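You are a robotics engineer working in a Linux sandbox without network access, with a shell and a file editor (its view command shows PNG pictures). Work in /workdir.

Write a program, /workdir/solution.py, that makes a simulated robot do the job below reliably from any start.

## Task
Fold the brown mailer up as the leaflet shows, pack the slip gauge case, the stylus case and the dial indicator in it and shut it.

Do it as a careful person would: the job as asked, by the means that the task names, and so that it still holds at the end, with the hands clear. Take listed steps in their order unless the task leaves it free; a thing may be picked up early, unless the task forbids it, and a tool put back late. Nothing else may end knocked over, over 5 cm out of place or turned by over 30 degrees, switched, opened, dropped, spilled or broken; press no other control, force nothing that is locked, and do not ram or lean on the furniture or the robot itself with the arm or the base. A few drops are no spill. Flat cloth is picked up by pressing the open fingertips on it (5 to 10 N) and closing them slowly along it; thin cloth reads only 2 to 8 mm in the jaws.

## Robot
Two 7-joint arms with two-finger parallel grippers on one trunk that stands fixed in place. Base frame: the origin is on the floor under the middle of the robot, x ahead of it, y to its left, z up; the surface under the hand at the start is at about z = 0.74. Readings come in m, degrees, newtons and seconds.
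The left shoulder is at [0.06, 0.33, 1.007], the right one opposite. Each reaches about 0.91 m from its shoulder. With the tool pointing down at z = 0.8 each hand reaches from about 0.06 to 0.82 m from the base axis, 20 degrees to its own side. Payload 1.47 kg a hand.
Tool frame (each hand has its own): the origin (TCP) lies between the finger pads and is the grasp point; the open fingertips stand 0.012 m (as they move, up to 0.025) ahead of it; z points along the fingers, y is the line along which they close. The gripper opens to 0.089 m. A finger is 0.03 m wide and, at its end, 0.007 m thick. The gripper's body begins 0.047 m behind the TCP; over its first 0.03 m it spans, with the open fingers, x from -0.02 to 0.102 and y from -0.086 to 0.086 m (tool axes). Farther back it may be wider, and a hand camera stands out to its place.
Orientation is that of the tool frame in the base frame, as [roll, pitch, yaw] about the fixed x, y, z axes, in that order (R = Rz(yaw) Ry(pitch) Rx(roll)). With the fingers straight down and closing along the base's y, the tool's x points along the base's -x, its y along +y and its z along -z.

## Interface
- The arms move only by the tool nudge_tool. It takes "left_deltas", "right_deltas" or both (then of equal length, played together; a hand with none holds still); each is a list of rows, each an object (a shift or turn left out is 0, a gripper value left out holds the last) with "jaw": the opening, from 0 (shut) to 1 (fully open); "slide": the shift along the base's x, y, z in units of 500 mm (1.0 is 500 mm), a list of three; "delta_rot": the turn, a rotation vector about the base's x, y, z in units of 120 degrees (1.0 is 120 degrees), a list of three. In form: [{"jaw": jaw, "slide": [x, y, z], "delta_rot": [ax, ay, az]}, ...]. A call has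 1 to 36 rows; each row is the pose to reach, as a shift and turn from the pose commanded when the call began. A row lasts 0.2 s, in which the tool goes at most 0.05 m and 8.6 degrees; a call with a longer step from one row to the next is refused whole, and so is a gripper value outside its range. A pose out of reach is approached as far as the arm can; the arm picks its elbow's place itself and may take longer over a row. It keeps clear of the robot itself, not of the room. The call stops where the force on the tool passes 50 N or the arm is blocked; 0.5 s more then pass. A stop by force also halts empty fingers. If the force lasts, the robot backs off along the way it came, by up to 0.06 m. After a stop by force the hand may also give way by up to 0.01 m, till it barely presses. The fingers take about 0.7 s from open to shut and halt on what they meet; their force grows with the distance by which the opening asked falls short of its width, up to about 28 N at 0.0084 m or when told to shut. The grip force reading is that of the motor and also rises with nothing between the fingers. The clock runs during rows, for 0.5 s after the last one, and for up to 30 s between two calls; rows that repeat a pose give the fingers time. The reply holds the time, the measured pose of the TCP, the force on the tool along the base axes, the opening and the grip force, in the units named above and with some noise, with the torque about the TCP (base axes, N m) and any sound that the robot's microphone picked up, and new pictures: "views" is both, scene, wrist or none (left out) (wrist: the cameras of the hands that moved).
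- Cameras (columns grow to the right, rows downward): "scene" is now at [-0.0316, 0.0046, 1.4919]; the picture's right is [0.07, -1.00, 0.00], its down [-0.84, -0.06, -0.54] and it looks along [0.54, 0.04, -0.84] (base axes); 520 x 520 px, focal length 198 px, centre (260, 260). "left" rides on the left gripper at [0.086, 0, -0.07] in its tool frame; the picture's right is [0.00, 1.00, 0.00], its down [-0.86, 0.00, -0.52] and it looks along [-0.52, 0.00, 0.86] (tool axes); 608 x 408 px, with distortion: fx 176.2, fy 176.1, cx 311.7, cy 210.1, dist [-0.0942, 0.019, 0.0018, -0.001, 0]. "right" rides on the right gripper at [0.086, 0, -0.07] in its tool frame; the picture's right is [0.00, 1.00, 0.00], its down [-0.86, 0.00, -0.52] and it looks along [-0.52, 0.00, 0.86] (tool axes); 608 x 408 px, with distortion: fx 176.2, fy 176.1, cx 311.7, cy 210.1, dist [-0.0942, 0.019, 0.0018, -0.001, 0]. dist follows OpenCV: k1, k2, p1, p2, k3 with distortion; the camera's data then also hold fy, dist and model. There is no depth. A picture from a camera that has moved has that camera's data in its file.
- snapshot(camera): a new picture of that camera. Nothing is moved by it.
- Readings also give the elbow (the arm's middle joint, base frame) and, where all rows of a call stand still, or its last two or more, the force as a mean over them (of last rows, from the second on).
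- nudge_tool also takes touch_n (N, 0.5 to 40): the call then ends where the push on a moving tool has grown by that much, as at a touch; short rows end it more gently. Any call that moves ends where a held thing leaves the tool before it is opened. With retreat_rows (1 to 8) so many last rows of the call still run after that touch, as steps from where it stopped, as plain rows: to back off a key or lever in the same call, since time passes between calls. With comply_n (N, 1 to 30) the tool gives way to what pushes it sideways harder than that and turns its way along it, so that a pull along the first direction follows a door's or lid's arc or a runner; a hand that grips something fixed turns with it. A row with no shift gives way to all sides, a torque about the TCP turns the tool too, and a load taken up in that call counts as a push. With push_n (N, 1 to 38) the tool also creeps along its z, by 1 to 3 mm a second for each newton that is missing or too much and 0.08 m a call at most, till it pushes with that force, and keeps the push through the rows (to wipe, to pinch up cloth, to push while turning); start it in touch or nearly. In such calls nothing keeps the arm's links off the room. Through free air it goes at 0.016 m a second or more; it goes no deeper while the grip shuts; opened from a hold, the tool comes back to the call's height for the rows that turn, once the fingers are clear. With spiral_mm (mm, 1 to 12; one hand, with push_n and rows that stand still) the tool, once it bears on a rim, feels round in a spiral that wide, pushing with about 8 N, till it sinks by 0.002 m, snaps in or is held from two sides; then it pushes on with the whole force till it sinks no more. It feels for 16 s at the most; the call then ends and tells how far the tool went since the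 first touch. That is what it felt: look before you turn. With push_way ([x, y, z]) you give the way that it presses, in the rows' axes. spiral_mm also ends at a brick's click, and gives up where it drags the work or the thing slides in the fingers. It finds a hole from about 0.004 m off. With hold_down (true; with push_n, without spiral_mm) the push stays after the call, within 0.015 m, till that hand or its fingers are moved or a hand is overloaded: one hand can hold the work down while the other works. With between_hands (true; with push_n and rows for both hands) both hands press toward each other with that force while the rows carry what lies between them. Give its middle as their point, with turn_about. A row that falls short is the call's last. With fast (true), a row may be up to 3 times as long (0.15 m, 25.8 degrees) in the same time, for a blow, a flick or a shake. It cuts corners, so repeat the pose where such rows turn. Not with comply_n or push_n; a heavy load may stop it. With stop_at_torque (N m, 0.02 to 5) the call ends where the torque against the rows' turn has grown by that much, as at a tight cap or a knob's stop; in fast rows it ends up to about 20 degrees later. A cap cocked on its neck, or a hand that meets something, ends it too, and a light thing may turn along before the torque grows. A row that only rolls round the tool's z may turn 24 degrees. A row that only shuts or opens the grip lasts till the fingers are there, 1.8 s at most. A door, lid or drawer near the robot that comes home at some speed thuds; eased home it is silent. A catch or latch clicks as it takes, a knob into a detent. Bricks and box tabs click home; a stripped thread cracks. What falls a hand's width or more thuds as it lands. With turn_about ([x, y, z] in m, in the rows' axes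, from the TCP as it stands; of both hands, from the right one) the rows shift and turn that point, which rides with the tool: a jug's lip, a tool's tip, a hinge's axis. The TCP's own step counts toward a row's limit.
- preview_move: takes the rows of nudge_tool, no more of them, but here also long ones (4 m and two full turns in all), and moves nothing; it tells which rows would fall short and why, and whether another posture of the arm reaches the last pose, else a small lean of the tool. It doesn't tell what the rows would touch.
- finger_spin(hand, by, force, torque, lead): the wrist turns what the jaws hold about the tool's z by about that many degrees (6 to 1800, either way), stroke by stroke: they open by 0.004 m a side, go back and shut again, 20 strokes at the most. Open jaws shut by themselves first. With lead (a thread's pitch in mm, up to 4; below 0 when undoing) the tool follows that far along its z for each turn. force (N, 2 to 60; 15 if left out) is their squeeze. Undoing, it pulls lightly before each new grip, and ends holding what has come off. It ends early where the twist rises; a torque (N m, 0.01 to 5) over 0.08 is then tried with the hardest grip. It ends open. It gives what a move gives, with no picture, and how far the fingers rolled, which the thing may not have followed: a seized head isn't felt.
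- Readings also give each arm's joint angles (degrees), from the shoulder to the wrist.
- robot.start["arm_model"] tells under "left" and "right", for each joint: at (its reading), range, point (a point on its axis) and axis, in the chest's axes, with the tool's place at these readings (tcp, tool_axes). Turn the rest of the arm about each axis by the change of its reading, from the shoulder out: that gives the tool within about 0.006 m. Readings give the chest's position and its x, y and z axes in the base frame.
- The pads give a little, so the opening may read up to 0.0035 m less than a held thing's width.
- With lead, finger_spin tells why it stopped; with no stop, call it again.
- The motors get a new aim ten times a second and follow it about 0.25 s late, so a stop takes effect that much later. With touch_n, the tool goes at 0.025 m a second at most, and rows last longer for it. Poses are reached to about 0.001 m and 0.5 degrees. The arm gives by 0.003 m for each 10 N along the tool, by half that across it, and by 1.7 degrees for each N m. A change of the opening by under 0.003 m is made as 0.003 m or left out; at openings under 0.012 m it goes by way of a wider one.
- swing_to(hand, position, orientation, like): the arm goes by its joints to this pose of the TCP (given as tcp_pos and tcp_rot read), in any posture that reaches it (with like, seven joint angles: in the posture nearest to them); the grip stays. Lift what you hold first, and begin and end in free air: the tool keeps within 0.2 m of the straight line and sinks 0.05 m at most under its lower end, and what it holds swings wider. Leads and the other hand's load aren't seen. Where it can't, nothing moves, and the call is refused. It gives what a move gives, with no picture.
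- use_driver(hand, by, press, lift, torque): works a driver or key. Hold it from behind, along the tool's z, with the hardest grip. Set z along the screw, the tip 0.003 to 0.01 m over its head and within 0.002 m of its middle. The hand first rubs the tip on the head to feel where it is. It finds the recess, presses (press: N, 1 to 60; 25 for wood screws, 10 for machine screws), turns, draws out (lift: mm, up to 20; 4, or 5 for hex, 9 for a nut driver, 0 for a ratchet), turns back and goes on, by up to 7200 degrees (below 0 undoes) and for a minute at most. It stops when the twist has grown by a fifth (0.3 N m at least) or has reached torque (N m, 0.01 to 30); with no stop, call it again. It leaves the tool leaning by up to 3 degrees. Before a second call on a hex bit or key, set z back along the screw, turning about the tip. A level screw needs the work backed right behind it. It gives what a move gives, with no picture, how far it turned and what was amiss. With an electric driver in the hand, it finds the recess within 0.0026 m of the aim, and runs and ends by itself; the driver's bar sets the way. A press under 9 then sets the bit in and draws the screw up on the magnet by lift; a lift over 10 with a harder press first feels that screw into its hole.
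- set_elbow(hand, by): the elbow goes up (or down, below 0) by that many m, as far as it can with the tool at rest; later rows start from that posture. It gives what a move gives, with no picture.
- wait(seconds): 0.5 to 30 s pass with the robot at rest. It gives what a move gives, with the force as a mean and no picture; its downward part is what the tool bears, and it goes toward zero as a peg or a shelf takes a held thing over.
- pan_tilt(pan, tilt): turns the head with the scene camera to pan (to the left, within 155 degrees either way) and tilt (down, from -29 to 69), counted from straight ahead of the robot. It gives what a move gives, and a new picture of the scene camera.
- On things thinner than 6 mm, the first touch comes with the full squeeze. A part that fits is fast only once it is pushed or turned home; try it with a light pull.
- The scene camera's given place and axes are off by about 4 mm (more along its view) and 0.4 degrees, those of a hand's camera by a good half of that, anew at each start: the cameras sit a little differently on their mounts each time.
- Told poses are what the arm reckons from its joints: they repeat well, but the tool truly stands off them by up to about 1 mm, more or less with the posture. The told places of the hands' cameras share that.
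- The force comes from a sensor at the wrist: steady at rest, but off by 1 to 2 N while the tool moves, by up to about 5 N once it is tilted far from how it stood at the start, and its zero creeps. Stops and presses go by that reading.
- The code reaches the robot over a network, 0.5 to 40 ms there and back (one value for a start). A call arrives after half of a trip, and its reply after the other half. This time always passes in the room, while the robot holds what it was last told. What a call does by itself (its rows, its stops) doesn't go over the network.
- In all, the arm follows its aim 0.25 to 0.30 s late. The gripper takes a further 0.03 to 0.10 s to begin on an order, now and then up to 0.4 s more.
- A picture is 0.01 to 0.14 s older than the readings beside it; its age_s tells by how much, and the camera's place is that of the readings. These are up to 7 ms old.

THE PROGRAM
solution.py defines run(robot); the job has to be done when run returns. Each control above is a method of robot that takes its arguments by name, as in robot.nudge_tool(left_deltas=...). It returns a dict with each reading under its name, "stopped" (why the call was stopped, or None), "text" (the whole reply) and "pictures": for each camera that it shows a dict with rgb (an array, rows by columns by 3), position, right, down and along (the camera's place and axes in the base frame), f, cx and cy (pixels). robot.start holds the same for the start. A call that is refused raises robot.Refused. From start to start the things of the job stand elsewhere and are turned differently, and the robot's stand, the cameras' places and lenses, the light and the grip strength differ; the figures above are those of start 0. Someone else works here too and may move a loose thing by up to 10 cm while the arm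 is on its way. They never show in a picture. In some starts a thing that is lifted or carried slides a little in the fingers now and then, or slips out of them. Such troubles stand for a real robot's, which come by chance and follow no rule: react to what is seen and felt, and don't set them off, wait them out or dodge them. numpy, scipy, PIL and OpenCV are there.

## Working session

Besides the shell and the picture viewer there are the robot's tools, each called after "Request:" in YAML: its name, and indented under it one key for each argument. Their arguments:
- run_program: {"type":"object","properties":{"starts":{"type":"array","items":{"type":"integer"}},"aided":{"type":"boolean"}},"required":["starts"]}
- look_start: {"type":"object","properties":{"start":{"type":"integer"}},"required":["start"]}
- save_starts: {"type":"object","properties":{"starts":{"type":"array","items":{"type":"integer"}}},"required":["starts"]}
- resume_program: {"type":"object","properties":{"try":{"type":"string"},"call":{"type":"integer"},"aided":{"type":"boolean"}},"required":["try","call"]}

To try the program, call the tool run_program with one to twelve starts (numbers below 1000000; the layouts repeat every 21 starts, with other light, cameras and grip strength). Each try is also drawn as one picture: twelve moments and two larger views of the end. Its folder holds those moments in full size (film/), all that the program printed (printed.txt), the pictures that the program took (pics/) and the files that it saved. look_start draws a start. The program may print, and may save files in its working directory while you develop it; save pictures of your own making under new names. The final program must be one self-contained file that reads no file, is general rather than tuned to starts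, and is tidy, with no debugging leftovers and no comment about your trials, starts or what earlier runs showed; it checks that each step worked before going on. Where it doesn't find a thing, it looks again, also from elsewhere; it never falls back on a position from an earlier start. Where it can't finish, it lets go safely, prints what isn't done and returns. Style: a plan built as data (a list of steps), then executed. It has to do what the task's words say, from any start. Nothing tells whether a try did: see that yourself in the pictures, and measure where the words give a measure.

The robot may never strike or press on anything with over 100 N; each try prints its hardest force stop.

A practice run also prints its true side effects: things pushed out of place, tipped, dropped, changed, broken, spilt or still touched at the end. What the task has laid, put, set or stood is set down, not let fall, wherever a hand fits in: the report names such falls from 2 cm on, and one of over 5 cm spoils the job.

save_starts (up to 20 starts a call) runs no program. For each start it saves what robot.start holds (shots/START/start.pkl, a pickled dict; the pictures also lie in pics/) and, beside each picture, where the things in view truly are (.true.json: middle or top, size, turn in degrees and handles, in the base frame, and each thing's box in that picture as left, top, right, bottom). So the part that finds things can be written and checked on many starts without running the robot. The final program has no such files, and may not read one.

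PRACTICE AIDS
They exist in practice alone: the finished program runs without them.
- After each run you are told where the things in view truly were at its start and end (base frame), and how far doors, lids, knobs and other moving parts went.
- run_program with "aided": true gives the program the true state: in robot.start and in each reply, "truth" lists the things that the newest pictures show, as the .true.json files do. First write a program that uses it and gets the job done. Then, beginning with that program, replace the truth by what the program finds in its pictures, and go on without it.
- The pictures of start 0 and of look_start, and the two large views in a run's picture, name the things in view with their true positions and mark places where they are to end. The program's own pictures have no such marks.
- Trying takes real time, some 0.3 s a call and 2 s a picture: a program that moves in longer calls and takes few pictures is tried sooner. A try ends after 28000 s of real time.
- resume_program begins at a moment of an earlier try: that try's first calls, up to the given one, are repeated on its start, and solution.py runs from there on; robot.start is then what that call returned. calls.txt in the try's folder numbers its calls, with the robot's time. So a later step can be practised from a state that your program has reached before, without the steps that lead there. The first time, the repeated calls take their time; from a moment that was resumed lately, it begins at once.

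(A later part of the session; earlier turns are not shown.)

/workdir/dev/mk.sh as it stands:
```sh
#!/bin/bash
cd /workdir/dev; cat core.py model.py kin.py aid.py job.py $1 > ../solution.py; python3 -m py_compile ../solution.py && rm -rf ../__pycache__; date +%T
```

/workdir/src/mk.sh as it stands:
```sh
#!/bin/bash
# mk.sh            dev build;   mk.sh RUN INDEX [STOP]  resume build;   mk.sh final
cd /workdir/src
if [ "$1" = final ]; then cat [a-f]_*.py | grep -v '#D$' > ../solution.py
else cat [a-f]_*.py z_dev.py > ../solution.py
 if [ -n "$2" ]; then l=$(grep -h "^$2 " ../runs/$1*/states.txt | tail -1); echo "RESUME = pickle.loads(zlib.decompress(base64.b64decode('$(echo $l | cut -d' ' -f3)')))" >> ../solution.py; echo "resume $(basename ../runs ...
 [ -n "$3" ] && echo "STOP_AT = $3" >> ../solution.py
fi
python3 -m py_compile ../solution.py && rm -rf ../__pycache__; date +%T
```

View /tmp/o.png

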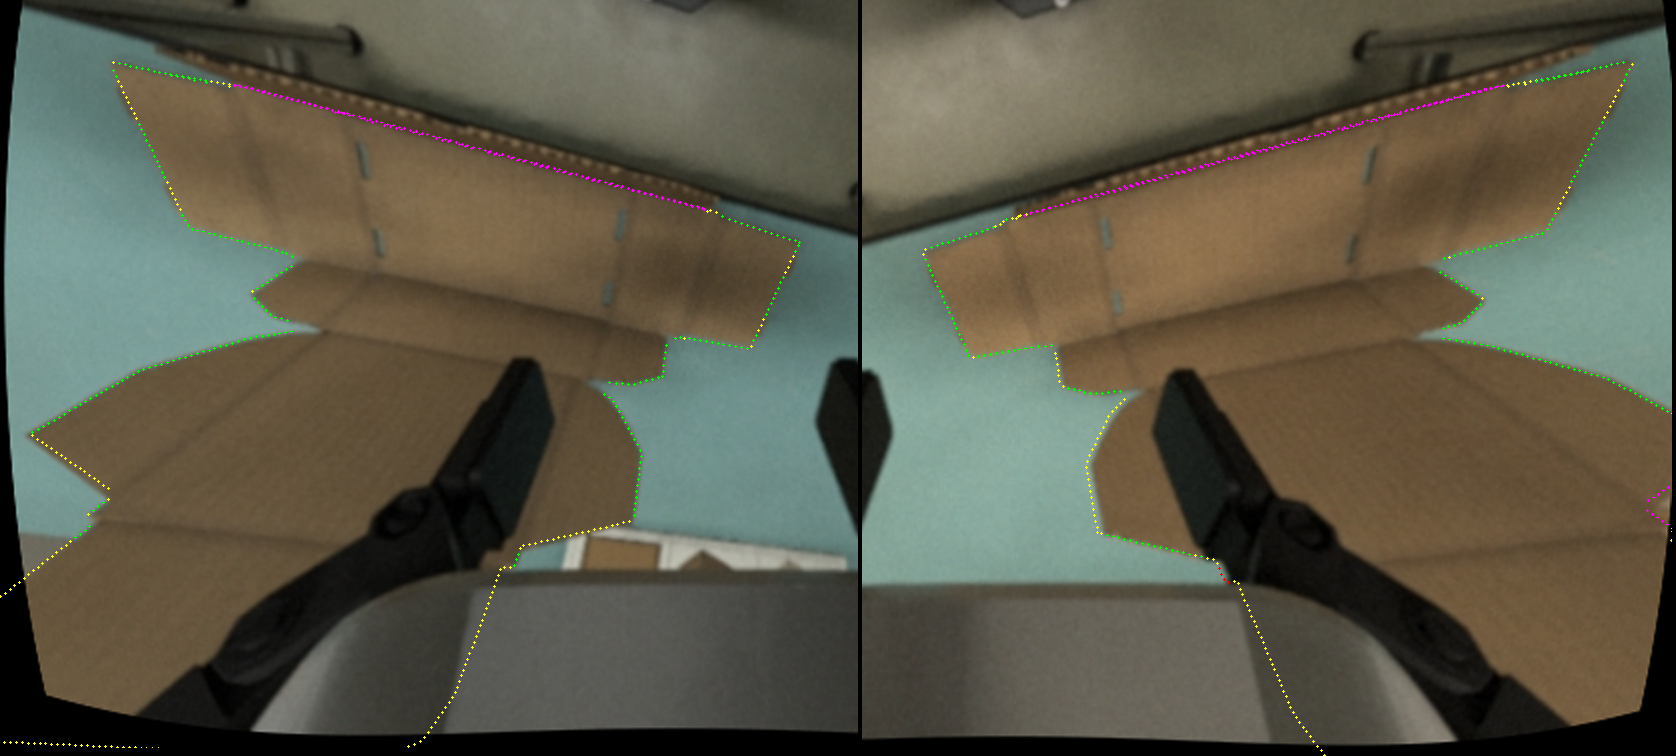

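```bash
cd /workdir; wc -l src/*; cat mk.sh; cat src/a_geometry.py src/b_model.py
```

```text
  122 src/a_geometry.py
   85 src/b_model.py
  194 src/c_arms.py
  245 src/d_vision.py
  771 src/e_job.py
   18 src/f_run.py
    9 src/mk.sh
   18 src/t_loc.py
   87 src/t_mock.py
   24 src/t_show.py
   24 src/t_v1.py
   15 src/t_v2.py
   70 src/z_dev.py
 1682 total
"""Folds a roll-end mailer, packs three things in it and shuts it.

Lengths are in mm and angles in degrees. The mailer's own frame has its origin on the table under the middle of
the box's floor, X to the right, Y toward the lid and Z up.
"""
import re

import cv2
import numpy as np
from scipy.spatial.transform import Rotation

HANDS = ('left', 'right')
SIDE = {'left': -1, 'right': 1}
OTHER = {'left': 'right', 'right': 'left'}
TABLE = 740.0
FULL = 88.8
UP = np.array([0., 0., 1.])


class Trouble(Exception):
    """A step did not work."""


def require(fact, complaint):
    if not fact:
        raise Trouble(complaint)


# ---------------------------------------------------------------- geometry

def sin(angle):
    return np.sin(np.radians(angle))


def cos(angle):
    return np.cos(np.radians(angle))


def wrapped(angle, period=360):
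    return (angle + period / 2) % period - period / 2


def length(v):
    return float(np.linalg.norm(v))


def unit(v):
    return np.asarray(v, float) / length(v)


def turn(axis, angle):
    x, y, z = unit(axis)
    cross = np.array([[0, -z, y], [z, 0, -x], [-y, x, 0]])
    return np.eye(3) + sin(angle) * cross + (1 - cos(angle)) * cross @ cross


def twist(R, R0):
    """The rotation vector from R0 to R."""
    return Rotation.from_matrix(R @ R0.T).as_rotvec(degrees=True)


def twisted(vector):
    return Rotation.from_rotvec(vector, degrees=True).as_matrix()


def rigid(R, p):
    T = np.eye(4)
    T[:3, :3], T[:3, 3] = R, p
    return T


def lying(place):
    """The frame of a thing that lies on the table at x, y, yaw."""
    return rigid(turn(UP, place[2]), [place[0], place[1], TABLE])


def about(point, axis, angle):
    R = turn(axis, angle)
    return rigid(R, np.asarray(point, float) - R @ np.asarray(point, float))


def carry(T, points):
    return np.asarray(points, float) @ T[:3, :3].T + T[:3, 3]


def at_height(points, z):
    points = np.asarray(points, float)
    return np.concatenate([points, np.full(points.shape[:-1] + (1,), z)], -1)


def lattice(*axes):
    return np.stack(np.meshgrid(*axes, indexing='ij'), -1).reshape(-1, len(axes)).astype(float)


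def rectangle(x0, x1, y0, y1):
    return [(x0, y0), (x1, y0), (x1, y1), (x0, y1)]


def filling(outline, spacing):
    """Points spread over a convex outline."""
    outline = np.asarray(outline, np.float32)
    spans = [np.linspace(a + 1, b - 1, int((b - a) / spacing) + 2) for a, b in zip(outline.min(0), outline.max(0))]
    return np.array([p for p in lattice(*spans) if cv2.pointPolygonTest(outline, tuple(p), False) >= 0])


def ramp(first, *legs):
    """The rows of values from first on through legs, each a number of rows and the values that it ends at."""
    rows = [np.array(first, float)]
    for count, *values in legs:
        rows += list(np.linspace(rows[-1], values, count + 1)[1:])
    return rows[1:]


def between(start, poses, step, angle):
    """The poses on from start, with more put between them so that no step is longer than that."""
    p0, R0 = start
    for p, R in poses:
        v = twist(R, R0)
        count = max(1, int(np.ceil(max(length(p - p0) / step, length(v) / angle))))
        for k in range(1, count + 1):
            yield p0 + (p - p0) * k / count, twisted(v * k / count) @ R0
        p0, R0 = p, R


# ---------------------------------------------------------------- the mailer and the things to pack

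HALF_X, HALF_Y, WALL, CARD = 98.3, 61.5, 65.0, 3.0
MID = CARD / 2
LID_CREASE, TUCK_CREASE, WING_CREASE, EAR_CREASE = 126.5, 246.2, 87.3, 95.0


def panels():
    """Each panel of the flat blank: its parent, a point of its crease, its outward direction and its outline."""
    table = {
        'floor': (None, None, None, rectangle(-HALF_X, HALF_X, -HALF_Y, HALF_Y)),
        'front wall': ('floor', (0, -HALF_Y), (0, -1), rectangle(-EAR_CREASE, EAR_CREASE, -HALF_Y - WALL, -HALF_Y)),
        'back wall': ('floor', (0, HALF_Y), (0, 1), rectangle(-EAR_CREASE, EAR_CREASE, HALF_Y, LID_CREASE)),
        'lid': ('back wall', (0, LID_CREASE), (0, 1), rectangle(-WING_CREASE, WING_CREASE, LID_CREASE, TUCK_CREASE)),
        'tuck': ('lid', (0, TUCK_CREASE), (0, 1), [(-82, TUCK_CREASE), (82, TUCK_CREASE), (82, 288), (77, 299), (66, 303.5),
                                                   (-66, 303.5), (-77, 299), (-82, 288)]),
    }
    ear = np.array([(EAR_CREASE, 64), (152, 64), (152, 108), (128, 121), (EAR_CREASE, 124.5)])
    wing = np.array([(WING_CREASE, 127.5), (104, 132), (119, 143), (143, 178), (143, 218), (WING_CREASE, 237)])
    for side, s in SIDE.items():
        for name, parent, crease, outline in (
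                ('front ear', 'front wall', EAR_CREASE, ear * (1, -1)),
                ('back ear', 'back wall', EAR_CREASE, ear),
                ('wing', 'lid', WING_CREASE, wing),
                ('outer wall', 'floor', HALF_X, rectangle(HALF_X, 163.3, -62, 62)),
                ('wall top', f'{side} outer wall', 163.3, rectangle(163.3, 170, -60, 60)),
                ('inner wall', f'{side} wall top', 170, [(170, -59), (232, -56), (232, 56), (170, 59)])):
            table[f'{side} {name}'] = (parent, (s * crease, 0), (s, 0), np.array(outline) * (s, 1))
    return table


PANELS = panels()


def folded(folds):
    """For each panel, what takes it from its place in the flat blank to its place at these fold angles."""
    moved = {}
    for name, (parent, point, outward, _) in PANELS.items():
        moved[name] = moved[parent] if parent else np.eye(4)
        if folds.get(name):
            moved[name] = moved[name] @ about([*point, MID], [outward[1], -outward[0], 0], folds[name])
    return moved


def prism(outline, foot, top):
    return np.vstack([at_height(outline, foot), at_height(outline, top)])


SLABS = {name: prism(panel[3], 0, CARD) for name, panel in PANELS.items()}
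SPECKS = {name: at_height(filling(panel[3], 30), CARD) for name, panel in PANELS.items()}


def mailer_parts(place, folds, points=SLABS):
    """The corners, or other points, of each panel in the base frame."""
    frame = lying(place)
    return [carry(frame @ T, points[name]) for name, T in folded(folds).items()]


class Item:
    """A thing to pack.

    Its outline lies about the place of the grip, with its length along x, and shows between two heights. Its
    tones lie in a range; at its edge they fall through three levels. It is set down in the box at the X of its
    berth, with the hand leaning by lean, and then pushed on to the X of shove.
    """

    def __init__(self, outline, heights, tones, edge, berth, shove=0, lean=0, stem=0):
        self.outline, self.heights, self.tones, self.edge = np.array(outline), heights, tones, edge
        self.berth, self.shove, self.lean, self.stem, self.top = berth, shove, lean, stem, heights[1]
        self.width = np.ptp(self.outline[:, 1])
        self.radius = np.linalg.norm(self.outline, axis=1).max()

    def parts(self, place):
        return [carry(lying(place), prism(self.outline, *self.heights))]


CARD_EDGE = (0.5, 0, -0.55)
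ITEMS = {
    'slip gauge case': Item(rectangle(-42.5, 42.5, -22, 22), (1, 18), (0.4, 2.8), (0.3, 0.2, -0.4), berth=24, shove=55),
    'stylus case': Item(rectangle(-37.5, 37.5, -15, 15), (1, 17), (2.8, 12), (0.2, 1.3, 0.1), berth=0, shove=17),
    'dial indicator': Item([(21.5 * cos(a), 21.5 * sin(a)) for a in range(0, 360, 15)], (15, 16), (-0.3, 0.65),
                           (-0.25, -0.4, -0.6), berth=-35, lean=7, stem=50),
}cat: mk.sh: No such file or directory
```

```bash
cd /workdir; cat src/c_arms.py
```

```text
# ---------------------------------------------------------------- the arms

def aim(along, camera):
    """The tool's axes with the fingers pointing along that way and the camera on that side."""
    z = unit(along)
    x = unit(np.asarray(camera, float) - z * (z @ np.asarray(camera, float)))
    return np.stack([x, np.cross(z, x), z], 1)


def from_side(s, lean):
    return aim([-s * sin(lean), 0, -cos(lean)], [-s * cos(lean), 0, sin(lean)])


def from_front(lean):
    return aim([0, sin(lean), -cos(lean)], [0, -cos(lean), -sin(lean)])


def tips_ahead(opening):
    return np.sqrt(55.0 ** 2 - (opening / 2 - 9) ** 2) - 29.9


DOWN = aim(-UP, [-1, 0, 0])
STAY = (None, None, None)
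POSTURES = {
    'elbow up': (22, 9, 6, 119, -4, 49, -149),
    'elbow out': (-90, 75, 84, 135, -47, 52, -155),
    'over the wing': (-34, 50, 101, 83, -50, 104, -164),
    'level': (-26, 22, 28, 135, 86, 80, -19),
    'camera out': (20, 0, 10, 110, 0, 70, 110),
}


class Dropped(Trouble):
    """A carried thing left the fingers."""


class Linkage:
    """The kinematics of one arm."""

    def __init__(self, start, hand):
        model = start['arm_model'][hand]
        chest = rigid(np.array(start['chest axes']).T, np.array(start['chest position']) * 1000)
        self.at = np.array(model['at'])
        self.low, self.high = np.array(model['range']).T
        self.points = carry(chest, np.array(model['point']) * 1000)
        self.axes = np.array([chest[:3, :3] @ unit(a) for a in model['axis']])
        self.cross = np.array([np.cross(np.eye(3), a) for a in self.axes])
        tool = Rotation.from_matrix(np.array(model['tool_axes']).T).as_matrix()
        self.tool = chest @ rigid(tool, np.array(model['tcp']) * 1000)

    def forward(self, q):
        """The tool's pose, and a point and the direction of each joint's axis."""
        angles = (q - self.at)[:, None, None]
        turns = np.eye(3) + sin(angles) * self.cross + (1 - cos(angles)) * self.cross @ self.cross
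        R, p, points, axes = np.eye(3), np.zeros(3), [], []
        for point, axis, step in zip(self.points, self.axes, turns):
            points.append(R @ point + p)
            axes.append(R @ axis)
            R = R @ step
            p = points[-1] - R @ point
        return R @ self.tool[:3, 3] + p, R @ self.tool[:3, :3], np.array(points), np.array(axes)

    def solve(self, q, p, R, rounds=12):
        """The posture nearest to q that reaches the pose, and by how much it misses."""
        for _ in range(rounds):
            here, facing, points, axes = self.forward(q)
            error = np.concatenate([(p - here) / 300, np.radians(twist(R, facing))])
            miss = length(error)
            if miss < 1e-3:
                break
            J = np.hstack([np.cross(axes, here - points) / 300, axes]).T
            for _ in range(2):
                step = np.degrees(J.T @ np.linalg.solve(J @ J.T + 1e-3 * np.eye(6), error * min(1, 0.4 / miss)))
                blocked = ((q <= self.low) & (step < 0)) | ((q >= self.high) & (step > 0))
                if not blocked.any():
                    break
                J = J * ~blocked
            q = np.clip(q + step, self.low, self.high)
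        return q, miss

    def margin(self, q, poses):
        """How near the joints come to their ends along these poses; -1 if the arm cannot follow them."""
        least = 90
        for p, R in between(self.forward(q)[:2], poses, 60, 15):
            q, miss = self.solve(q, p, R)
            if miss > 0.01:
                return -1
            least = min(least, *(q - self.low), *(self.high - q))
        return least


class Arms:
    """Moves the hands through points, each a position, an orientation and an opening, or None for no change."""

    def __init__(self, robot):
        self.robot, self.last = robot, robot.start
        self.clicks = 0
        self.carried = {}
        self.goal = {hand: self.pose(hand) for hand in HANDS}
        self.links = {hand: Linkage(robot.start, hand) for hand in HANDS}

    def pose(self, hand):
        return (np.array(self.last[hand + '_tcp_pos']) * 1000,
                Rotation.from_euler('xyz', self.last[hand + '_tcp_rot'], degrees=True).as_matrix())

    def force(self, hand):
        return np.array(self.last[hand + '_contact_force'])

    def opening(self, hand):
        return self.last[hand + '_gripper_width'] * 1000

    def joints(self, hand):
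        return np.array(self.last[hand + '_joint angles'])

    def sync(self, *hands):
        self.goal.update({hand: self.pose(hand) for hand in hands})

    def note(self, reply):
        self.last = reply
        self.clicks += sum(line.count('click') for line in reply['text'].split('\n') if line.startswith('heard'))

    def wait(self, seconds):
        self.note(self.robot.wait(seconds=seconds))

    def can_follow(self, hand, points):
        return self.links[hand].margin(self.joints(hand), [point[:2] for point in points]) > 6

    def swing(self, hand, posture, R):
        """Changes the arm's posture, high up and away from the work."""
        p = np.array([420, -220 * SIDE[hand], TABLE + 330])
        here = self.goal[hand][0]
        if here[2] < p[2] - 40:
            self.move({hand: [(np.array([*here[:2], p[2] - 40]), None, None)]})
        like, _ = self.links[hand].solve(np.array(POSTURES[posture], float), p, R, rounds=40)
        self.note(self.robot.swing_to(hand=hand, position=(p / 1000).tolist(), like=like.tolist(),
                                      orientation=Rotation.from_matrix(R).as_euler('xyz', degrees=True).tolist()))
        self.sync(hand)
        dbg('SWING', hand, posture, like.round(), self.joints(hand), self.last['t'], self.last['stopped'])  #D
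        require(length(self.goal[hand][0] - p) < 30, f'the {hand} arm did not get into its posture')

    def rows(self, paths, step):
        """The paths cut into rows that the hands go through together."""
        rows = {hand: [(*self.goal[hand], None)] for hand in paths}
        for index in range(max(map(len, paths.values()))):
            legs = {}
            for hand, path in paths.items():
                (p0, R0, _), (p, R, jaw) = rows[hand][-1], path[index] if index < len(path) else STAY
                legs[hand] = (p0, R0, np.zeros(3) if p is None else p - p0, np.zeros(3) if R is None else twist(R, R0), jaw)
            count = max(1, *(int(np.ceil(max(length(leg[2]) / step, length(leg[3]) / 8.3))) for leg in legs.values()))
            for hand, (p0, R0, shift, roll, jaw) in legs.items():
                rows[hand] += [(p0 + shift * k / count, twisted(roll * k / count) @ R0, jaw) for k in range(1, count + 1)]
        return {hand: path[1:] for hand, path in rows.items()}

    def deltas(self, hand, rows):
        p0, R0 = self.goal[hand]
        return [{'slide': ((p - p0) / 500).tolist(), 'delta_rot': (twist(R, R0) / 120).tolist(),
                 **({} if jaw is None else {'jaw': float(np.clip(jaw / FULL, 0, 1))})} for p, R, jaw in rows]

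    def move(self, paths, step=40, **options):
        """Tells whether the hands came to the end of their paths, and not to a touch."""
        restarts = 0
        while any(paths.values()):
            rows = self.rows(paths, step)
            self.note(self.robot.nudge_tool(**{hand + '_deltas': self.deltas(hand, rows[hand][:36]) for hand in rows}, **options))
            stopped, done = self.last['stopped'], 36
            if stopped:
                dbg('STOP', stopped) if 'as much' not in stopped else None  #D
                self.sync(*(HANDS if 'left the tool' in stopped else rows))
            else:
                for hand in rows:
                    self.arrive(hand, *rows[hand][:36][-1][:2], pushing='push_n' in options)
            for hand, width in self.carried.items():
                if self.opening(hand) < width - 9:
                    self.carried = {}
                    raise Dropped('it slipped out of the fingers')
            if stopped and 'left the tool' in stopped and restarts < 6:
                row = re.search(r'row (\d+)', stopped)
                done, restarts = int(row.group(1)) - 1 if row else 0, restarts + 1
            elif stopped:
                require('touch_n' in options, stopped)
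                return False
            paths = {hand: rows[hand][done:] for hand in rows}
        return True

    def arrive(self, hand, p, R, pushing):
        """Keeps track of the pose that the next rows count from."""
        here, facing = self.pose(hand)
        miss, askew, give = length(here - p), length(twist(facing, R)), length(self.force(hand))
        require(pushing or (miss < 20 + give and askew < 6), f'the {hand} hand fell short by {miss:.0f} mm and {askew:.0f} degrees')
        astray = pushing or miss > 1.0 + 0.8 * give or askew > 0.8 + 0.5 * give
        self.goal[hand] = (here, facing) if astray else (p, R)
        dbg('  astray', hand, (here - p).round(1), round(askew, 1), round(give, 1), self.last['t']) if astray and not pushing and miss + askew > 3 else None  #D
```

```bash
cd /workdir; cat src/d_vision.py
```

```text
# ---------------------------------------------------------------- seeing

def sample(image, uv):
    """The image's values at these pixels; 0 outside it."""
    flat = np.clip(uv.reshape(-1, 2), -9, 9999).astype(np.float32)
    rows = np.vstack([flat, np.zeros((-len(flat) % 512 + 512, 2), np.float32)]).reshape(-1, 512, 2)
    return cv2.remap(image, rows, None, cv2.INTER_LINEAR).ravel()[:len(flat)].reshape(uv.shape[:-1])


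class View:
    """One picture without its distortion. Its tone is -1 on the table, 1 on card and near 0 on grey things."""

    def __init__(self, picture, camera, casts, mounts):
        self.camera, self.mounts = camera, mounts
        self.told = np.array(picture['position']) * 1000
        self.axes = np.array([picture[k] for k in ('right', 'down', 'along')], float)
        self.focal = np.array([picture['f'], picture.get('fy', picture['f'])])
        self.centre = np.array([picture['cx'], picture['cy']], float)
        rgb = np.asarray(picture['rgb'], np.float32)
        if picture.get('dist') is not None:
            lens = lambda centre: np.array([[self.focal[0], 0, centre[0]], [0, self.focal[1], centre[1]], [0, 0, 1]])
            maps = cv2.initUndistortRectifyMap(lens(self.centre), np.array(picture['dist'], float), None, lens(self.centre + 30),
                                               (rgb.shape[1] + 60, rgb.shape[0] + 60), cv2.CV_32FC1)
            rgb, self.centre = cv2.remap(rgb, *maps, cv2.INTER_LINEAR), self.centre + 30
        red, green, _ = cv2.split(cv2.GaussianBlur(rgb, (0, 0), 0.6))
        teal = (red < 0.92 * green) & (green > 60)
        if teal.mean() > 0.08 or camera not in casts:
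            casts[camera] = 0.8 / np.median(red[teal] / green[teal]) if teal.any() else 1.0
        self.bright = red * np.float32(casts[camera])
        self.tone = (self.bright - green) / (self.bright + green + 8) / 0.103

    def project(self, points):
        """The pixels of these points, far outside the picture for those behind the camera."""
        mount = self.mounts[self.camera]
        seen = ((points - self.told) @ self.axes.T - mount[:3]) @ twisted(mount[3:])
        depth = seen[..., 2:]
        return np.where(depth > 10, self.centre + self.focal * seen[..., :2] / np.maximum(depth, 10), -1e4)

    def cover(self, parts):
        """The pixels that these convex parts cover, and the two corners of each edge round each of them."""
        mask = np.zeros(self.tone.shape, np.float32)
        edges, first = [np.zeros((0, 2), int)], 0
        for part in parts:
            uv = self.project(part)
            if np.abs(uv).max() < 3000:
                hull = cv2.convexHull(uv.astype(np.float32), returnPoints=False).ravel()
                cv2.fillConvexPoly(mask, np.round(uv[hull] * 8).astype(np.int32), 1, shift=3)
                edges.append(first + np.stack([hull, np.roll(hull, -1)], 1))
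            first += len(part)
        return mask, np.vstack(edges)

    def silhouette(self, parts):
        """Pixels along the outline of the parts, with the outward direction and the edge of each."""
        mask, edges = self.cover(parts)
        a, b = self.project(np.vstack(parts))[edges.T]
        sizes = np.linalg.norm(b - a, axis=1)
        counts = np.diff(np.floor(np.cumsum(sizes) / 3), prepend=0).astype(int)
        which = np.repeat(np.arange(len(edges)), counts)
        share = (np.arange(len(which)) - (np.cumsum(counts) - counts)[which] + 0.5) / counts[which]
        pixels = a[which] + (b - a)[which] * share[:, None]
        outward = (b - a)[which][:, ::-1] * (1, -1) / sizes[which, None]
        keep = ((sample(mask, pixels + 2 * outward) + sample(mask, pixels + 4 * outward) < 0.1)
                & (sample(mask, pixels - 3 * outward) > 0.9))
        return pixels[keep], outward[keep], edges[which[keep]]

    def marks(self, parts, levels, reach):
        """Where, within reach of the outline of the parts, the tone falls through these levels."""
        pixels, outward, edges = self.silhouette(parts)
        offsets = np.arange(-reach - 2.5, reach + 3, 0.5)
        tones = sample(self.tone, pixels[:, None] + offsets[:, None] * outward[:, None])
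        high, middle, low = levels
        inner, outer = tones[:, 5:-6], tones[:, 6:-5]
        found = (inner >= middle) & (outer < middle) & (tones[:, :-11] > high) & (tones[:, 11:] < low)
        shifts = np.where(found, offsets[5:-6] + 0.5 * (inner - middle) / np.maximum(inner - outer, 1e-6), 99)
        shift = shifts[np.arange(len(shifts)), np.abs(shifts).argmin(1)]
        keep = shift < 99
        return (pixels + shift[:, None] * outward)[keep], edges[keep]

    def votes(self, parts, levels):
        """How many places along the outline of the parts bear it out, and how many speak against it."""
        pixels, outward, _ = self.silhouette(parts)
        inside, outside = (sample(self.tone, pixels + way * outward) for way in (-2.5, 2.5))
        return np.array([((inside > levels[0]) & (outside < levels[2])).sum(),
                         ((inside < -0.6) | (outside > levels[1] + 0.8)).sum()])

    def misses(self, corners, marks):
        pixels, edges = marks
        a, b = self.project(corners)[edges.T]
        along, off = b - a, pixels - a
        return (along[:, 0] * off[:, 1] - along[:, 1] * off[:, 0]) / (np.linalg.norm(along, axis=1) + 1e-9)


def fit(views, shape, guess, spread, levels=CARD_EDGE, reaches=(10, 6, 3, 2)):
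    """The values, about guess, with which the outline of shape(values) suits the views best, and their uncertainty."""
    guess, spread = np.array(guess, float), np.array(spread, float)
    values = guess.copy()
    for reach in reaches:
        parts = shape(values)
        marks = [view.marks(parts, levels, reach) for view in views]

        def misses(values):
            corners = np.vstack(shape(values))
            return np.concatenate([view.misses(corners, found) for view, found in zip(views, marks)])
        now = misses(values)
        slopes = np.stack([(misses(values + step) - now) / 0.05 for step in 0.05 * np.eye(len(values))], 1)
        change = np.zeros(len(values))
        for scale in (1, 0.5, 0.3, 0.25, 0.25):
            weights = 0.1 / (1 + ((now + slopes @ change) / (scale * reach)) ** 2)
            normal = slopes.T * weights @ slopes + np.diag(spread ** -2)
            change = -np.linalg.solve(normal, slopes.T * weights @ now + (values - guess) / spread ** 2)
        values += change
    return values, np.sqrt(np.diag(np.linalg.inv(normal)))


def votes(views, parts, levels=CARD_EDGE):
    return sum(view.votes(parts, levels) for view in views)


def merit(views, parts, levels=CARD_EDGE):
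    return votes(views, parts, levels) @ (1, -1)


def search(views, specks, worth, around, span, steps, count=1):
    """Places, within span of around, at which the specks of a thing fall on the tones of most worth."""
    maps = [worth(view.tone).astype(np.float32) for view in views]

    def scored(around, span, step):
        xs, ys, yaws = (c + d * np.arange(-(s // d), s // d + 1) for c, s, d in zip(around, span, step))
        shifts = at_height(lattice(xs, ys), TABLE)[:, None]
        scores = [sum(sample(image, view.project(specks @ turn(UP, yaw).T + shifts)).sum(1) for view, image in zip(views, maps))
                  for yaw in yaws]
        return lattice(xs, ys, yaws), np.transpose(scores).ravel()
    coarse, fine = np.array(steps)
    places, scores = scored(around, span, coarse)
    for _ in range(count):
        best = places[scores.argmax()]
        scores[(np.abs(places - best) < 2.5 * coarse).all(1)] = -np.inf
        near, worths = scored(best, coarse, fine)
        yield near[worths.argmax()]


def search_mailer(views, folds, around, span):
    specks = np.vstack(mailer_parts((0, 0, 0), folds, SPECKS)) - TABLE * UP
    return search(views, specks, lambda tone: np.interp(tone, (-0.9, -0.3, 0.5, 0.9), (-1.5, 0, 0, 1)), around, span,
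                  [(25, 25, 10), (6, 6, 2.5)], count=5)


class Chart:
    """The table top as the views show it, in cells of the base frame."""
    CELL = 4
    XS, YS = np.arange(200, 1000, CELL), np.arange(-760, 760, CELL)
    CELLS = lattice(XS, YS).reshape(len(XS), len(YS), 2)

    def __init__(self, views):
        seen = np.any([sample(view.tone, view.project(at_height(self.CELLS, TABLE))) < -0.6 for view in views], 0)
        self.bare = cv2.morphologyEx(seen.astype(np.uint8), cv2.MORPH_OPEN, np.ones((3, 3), np.uint8))
        require(self.bare.mean() > 0.1, 'the table is not in view')
        self.front = self.XS[self.bare.mean(1) > 0.2].min()
        self.right, self.left = self.YS[self.bare.mean(0) > 0.2][[0, -1]]

    def add(self, parts):
        """Counts the cells under and closely round these parts as table, as far as the table goes."""
        under = np.zeros_like(self.bare)
        for part in parts:
            cells = (part[:, 1::-1] - (self.YS[0], self.XS[0])) / self.CELL
            cv2.fillConvexPoly(under, cv2.convexHull(np.round(cells).astype(np.int32)), 1)
        self.bare |= cv2.dilate(under, np.ones((9, 9), np.uint8)) & (self.XS >= self.front)[:, None]

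    def free(self, points):
        """For each point, whether no more than the table and the things of the job is there."""
        cells = (points[..., 1::-1] - (self.YS[0], self.XS[0])) / self.CELL
        return sample(self.bare.astype(np.float32), cells) > 0.5

    @classmethod
    def candidates(cls, views, item, mailer):
        """Places where the item's colour lies with table or mailer all round it, the likeliest first."""
        def disc(radius):
            offsets = lattice(*[np.arange(-20, 21) * cls.CELL] * 2)
            return (np.linalg.norm(offsets, axis=1) <= radius).reshape(41, 41).astype(np.float32)
        core, ring = disc(0.6 * item.radius), disc(item.radius + 22) - disc(item.radius + 8)
        scores = []
        for view in views:
            uv = view.project(at_height(cls.CELLS, TABLE + item.top))
            tone, covered = sample(view.tone, uv), sample(view.cover(mailer)[0], uv) > 0.5
            like = (tone > item.tones[0]) & (tone < item.tones[1]) & ~covered & (sample(view.bright, uv) > 45)
            share = lambda mask, kernel: cv2.filter2D(mask.astype(np.float32), -1, kernel / kernel.sum())
            scores.append(share(like, core) * share((tone < -0.55) | covered, ring) ** 2)
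        score = np.max(scores, 0) + np.mean(scores, 0)
        for _ in range(3):
            if score.max() < 0.12:
                return
            best = cls.CELLS[np.unravel_index(score.argmax(), score.shape)]
            score[np.linalg.norm(cls.CELLS - best, axis=2) < 50] = 0
            yield best


def fit_item(views, item, around):
    """The item's place near around, with its stem along x if it has one; None if its outline is not there."""
    low, high = item.tones
    worth = lambda tone: np.where(tone < -0.6, -1, np.where((tone > low) & (tone < high), 1, 0.3))
    guess, = search(views, at_height(filling(item.outline, 6), item.top), worth, (*around[:2], 0),
                    (21, 21, 0 if item.stem else 90), [(7, 7, 15), (2, 2, 3)])
    place, _ = fit(views, item.parts, guess, (15, 15, 0.1 if item.stem else 20), item.edge, (6, 4, 3, 2))
    agree, against = votes(views, item.parts(place), item.edge)
    if agree < 0.3 * max(len(view.silhouette(item.parts(place))[0]) for view in views) or against > 0.7 * agree:
        return None
    if item.stem:
        yaws = np.arange(0, 360, 3)
        line = lambda aside: np.array([carry(lying([*place[:2], yaw]), lattice(range(29, item.stem - 3, 2), [aside], [8])) for yaw in yaws])
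        tone = lambda aside: sum(np.minimum(sample(view.tone, view.project(line(aside))), 0.3).mean(1) for view in views)
        place[2] = yaws[(tone(0) - np.maximum(tone(-7), tone(7))).argmax()]
    return place


def find_item(views, item, mailer):
    for around in Chart.candidates(views, item, mailer):
        place = fit_item(views, item, around)
        if place is not None:
            return place
    return None


class Eyes:
    """The three cameras, with what has been learnt of their colour casts and of how they sit on their mounts."""

    def __init__(self, robot):
        self.robot = robot
        self.casts = {}
        self.mounts = {camera: np.zeros(6) for camera in ('scene', *HANDS)}

    def views(self, *cameras):
        return [View(self.robot.snapshot(camera=camera)['pictures'][camera], camera, self.casts, self.mounts) for camera in cameras]

    def calibrate(self, views, place):
        """Fits the mounts of the hand cameras to views of the flat blank; gives its place, or None if they disagree."""
        def shape(values):
            self.mounts.update(zip(HANDS, values[3:].reshape(2, 6)))
            return mailer_parts(values[:3], {})
        values, _ = fit(views, shape, [*place, *np.zeros(12)], [10, 10, 4, *([2.5] * 3 + [0.3] * 3) * 2], reaches=(10, 6, 3, 2, 1.5))
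        if all(agree > 4 * against for agree, against in (view.votes(shape(values), CARD_EDGE) for view in views)):
            return values[:3]
        shape(np.zeros(15))
        return None
```

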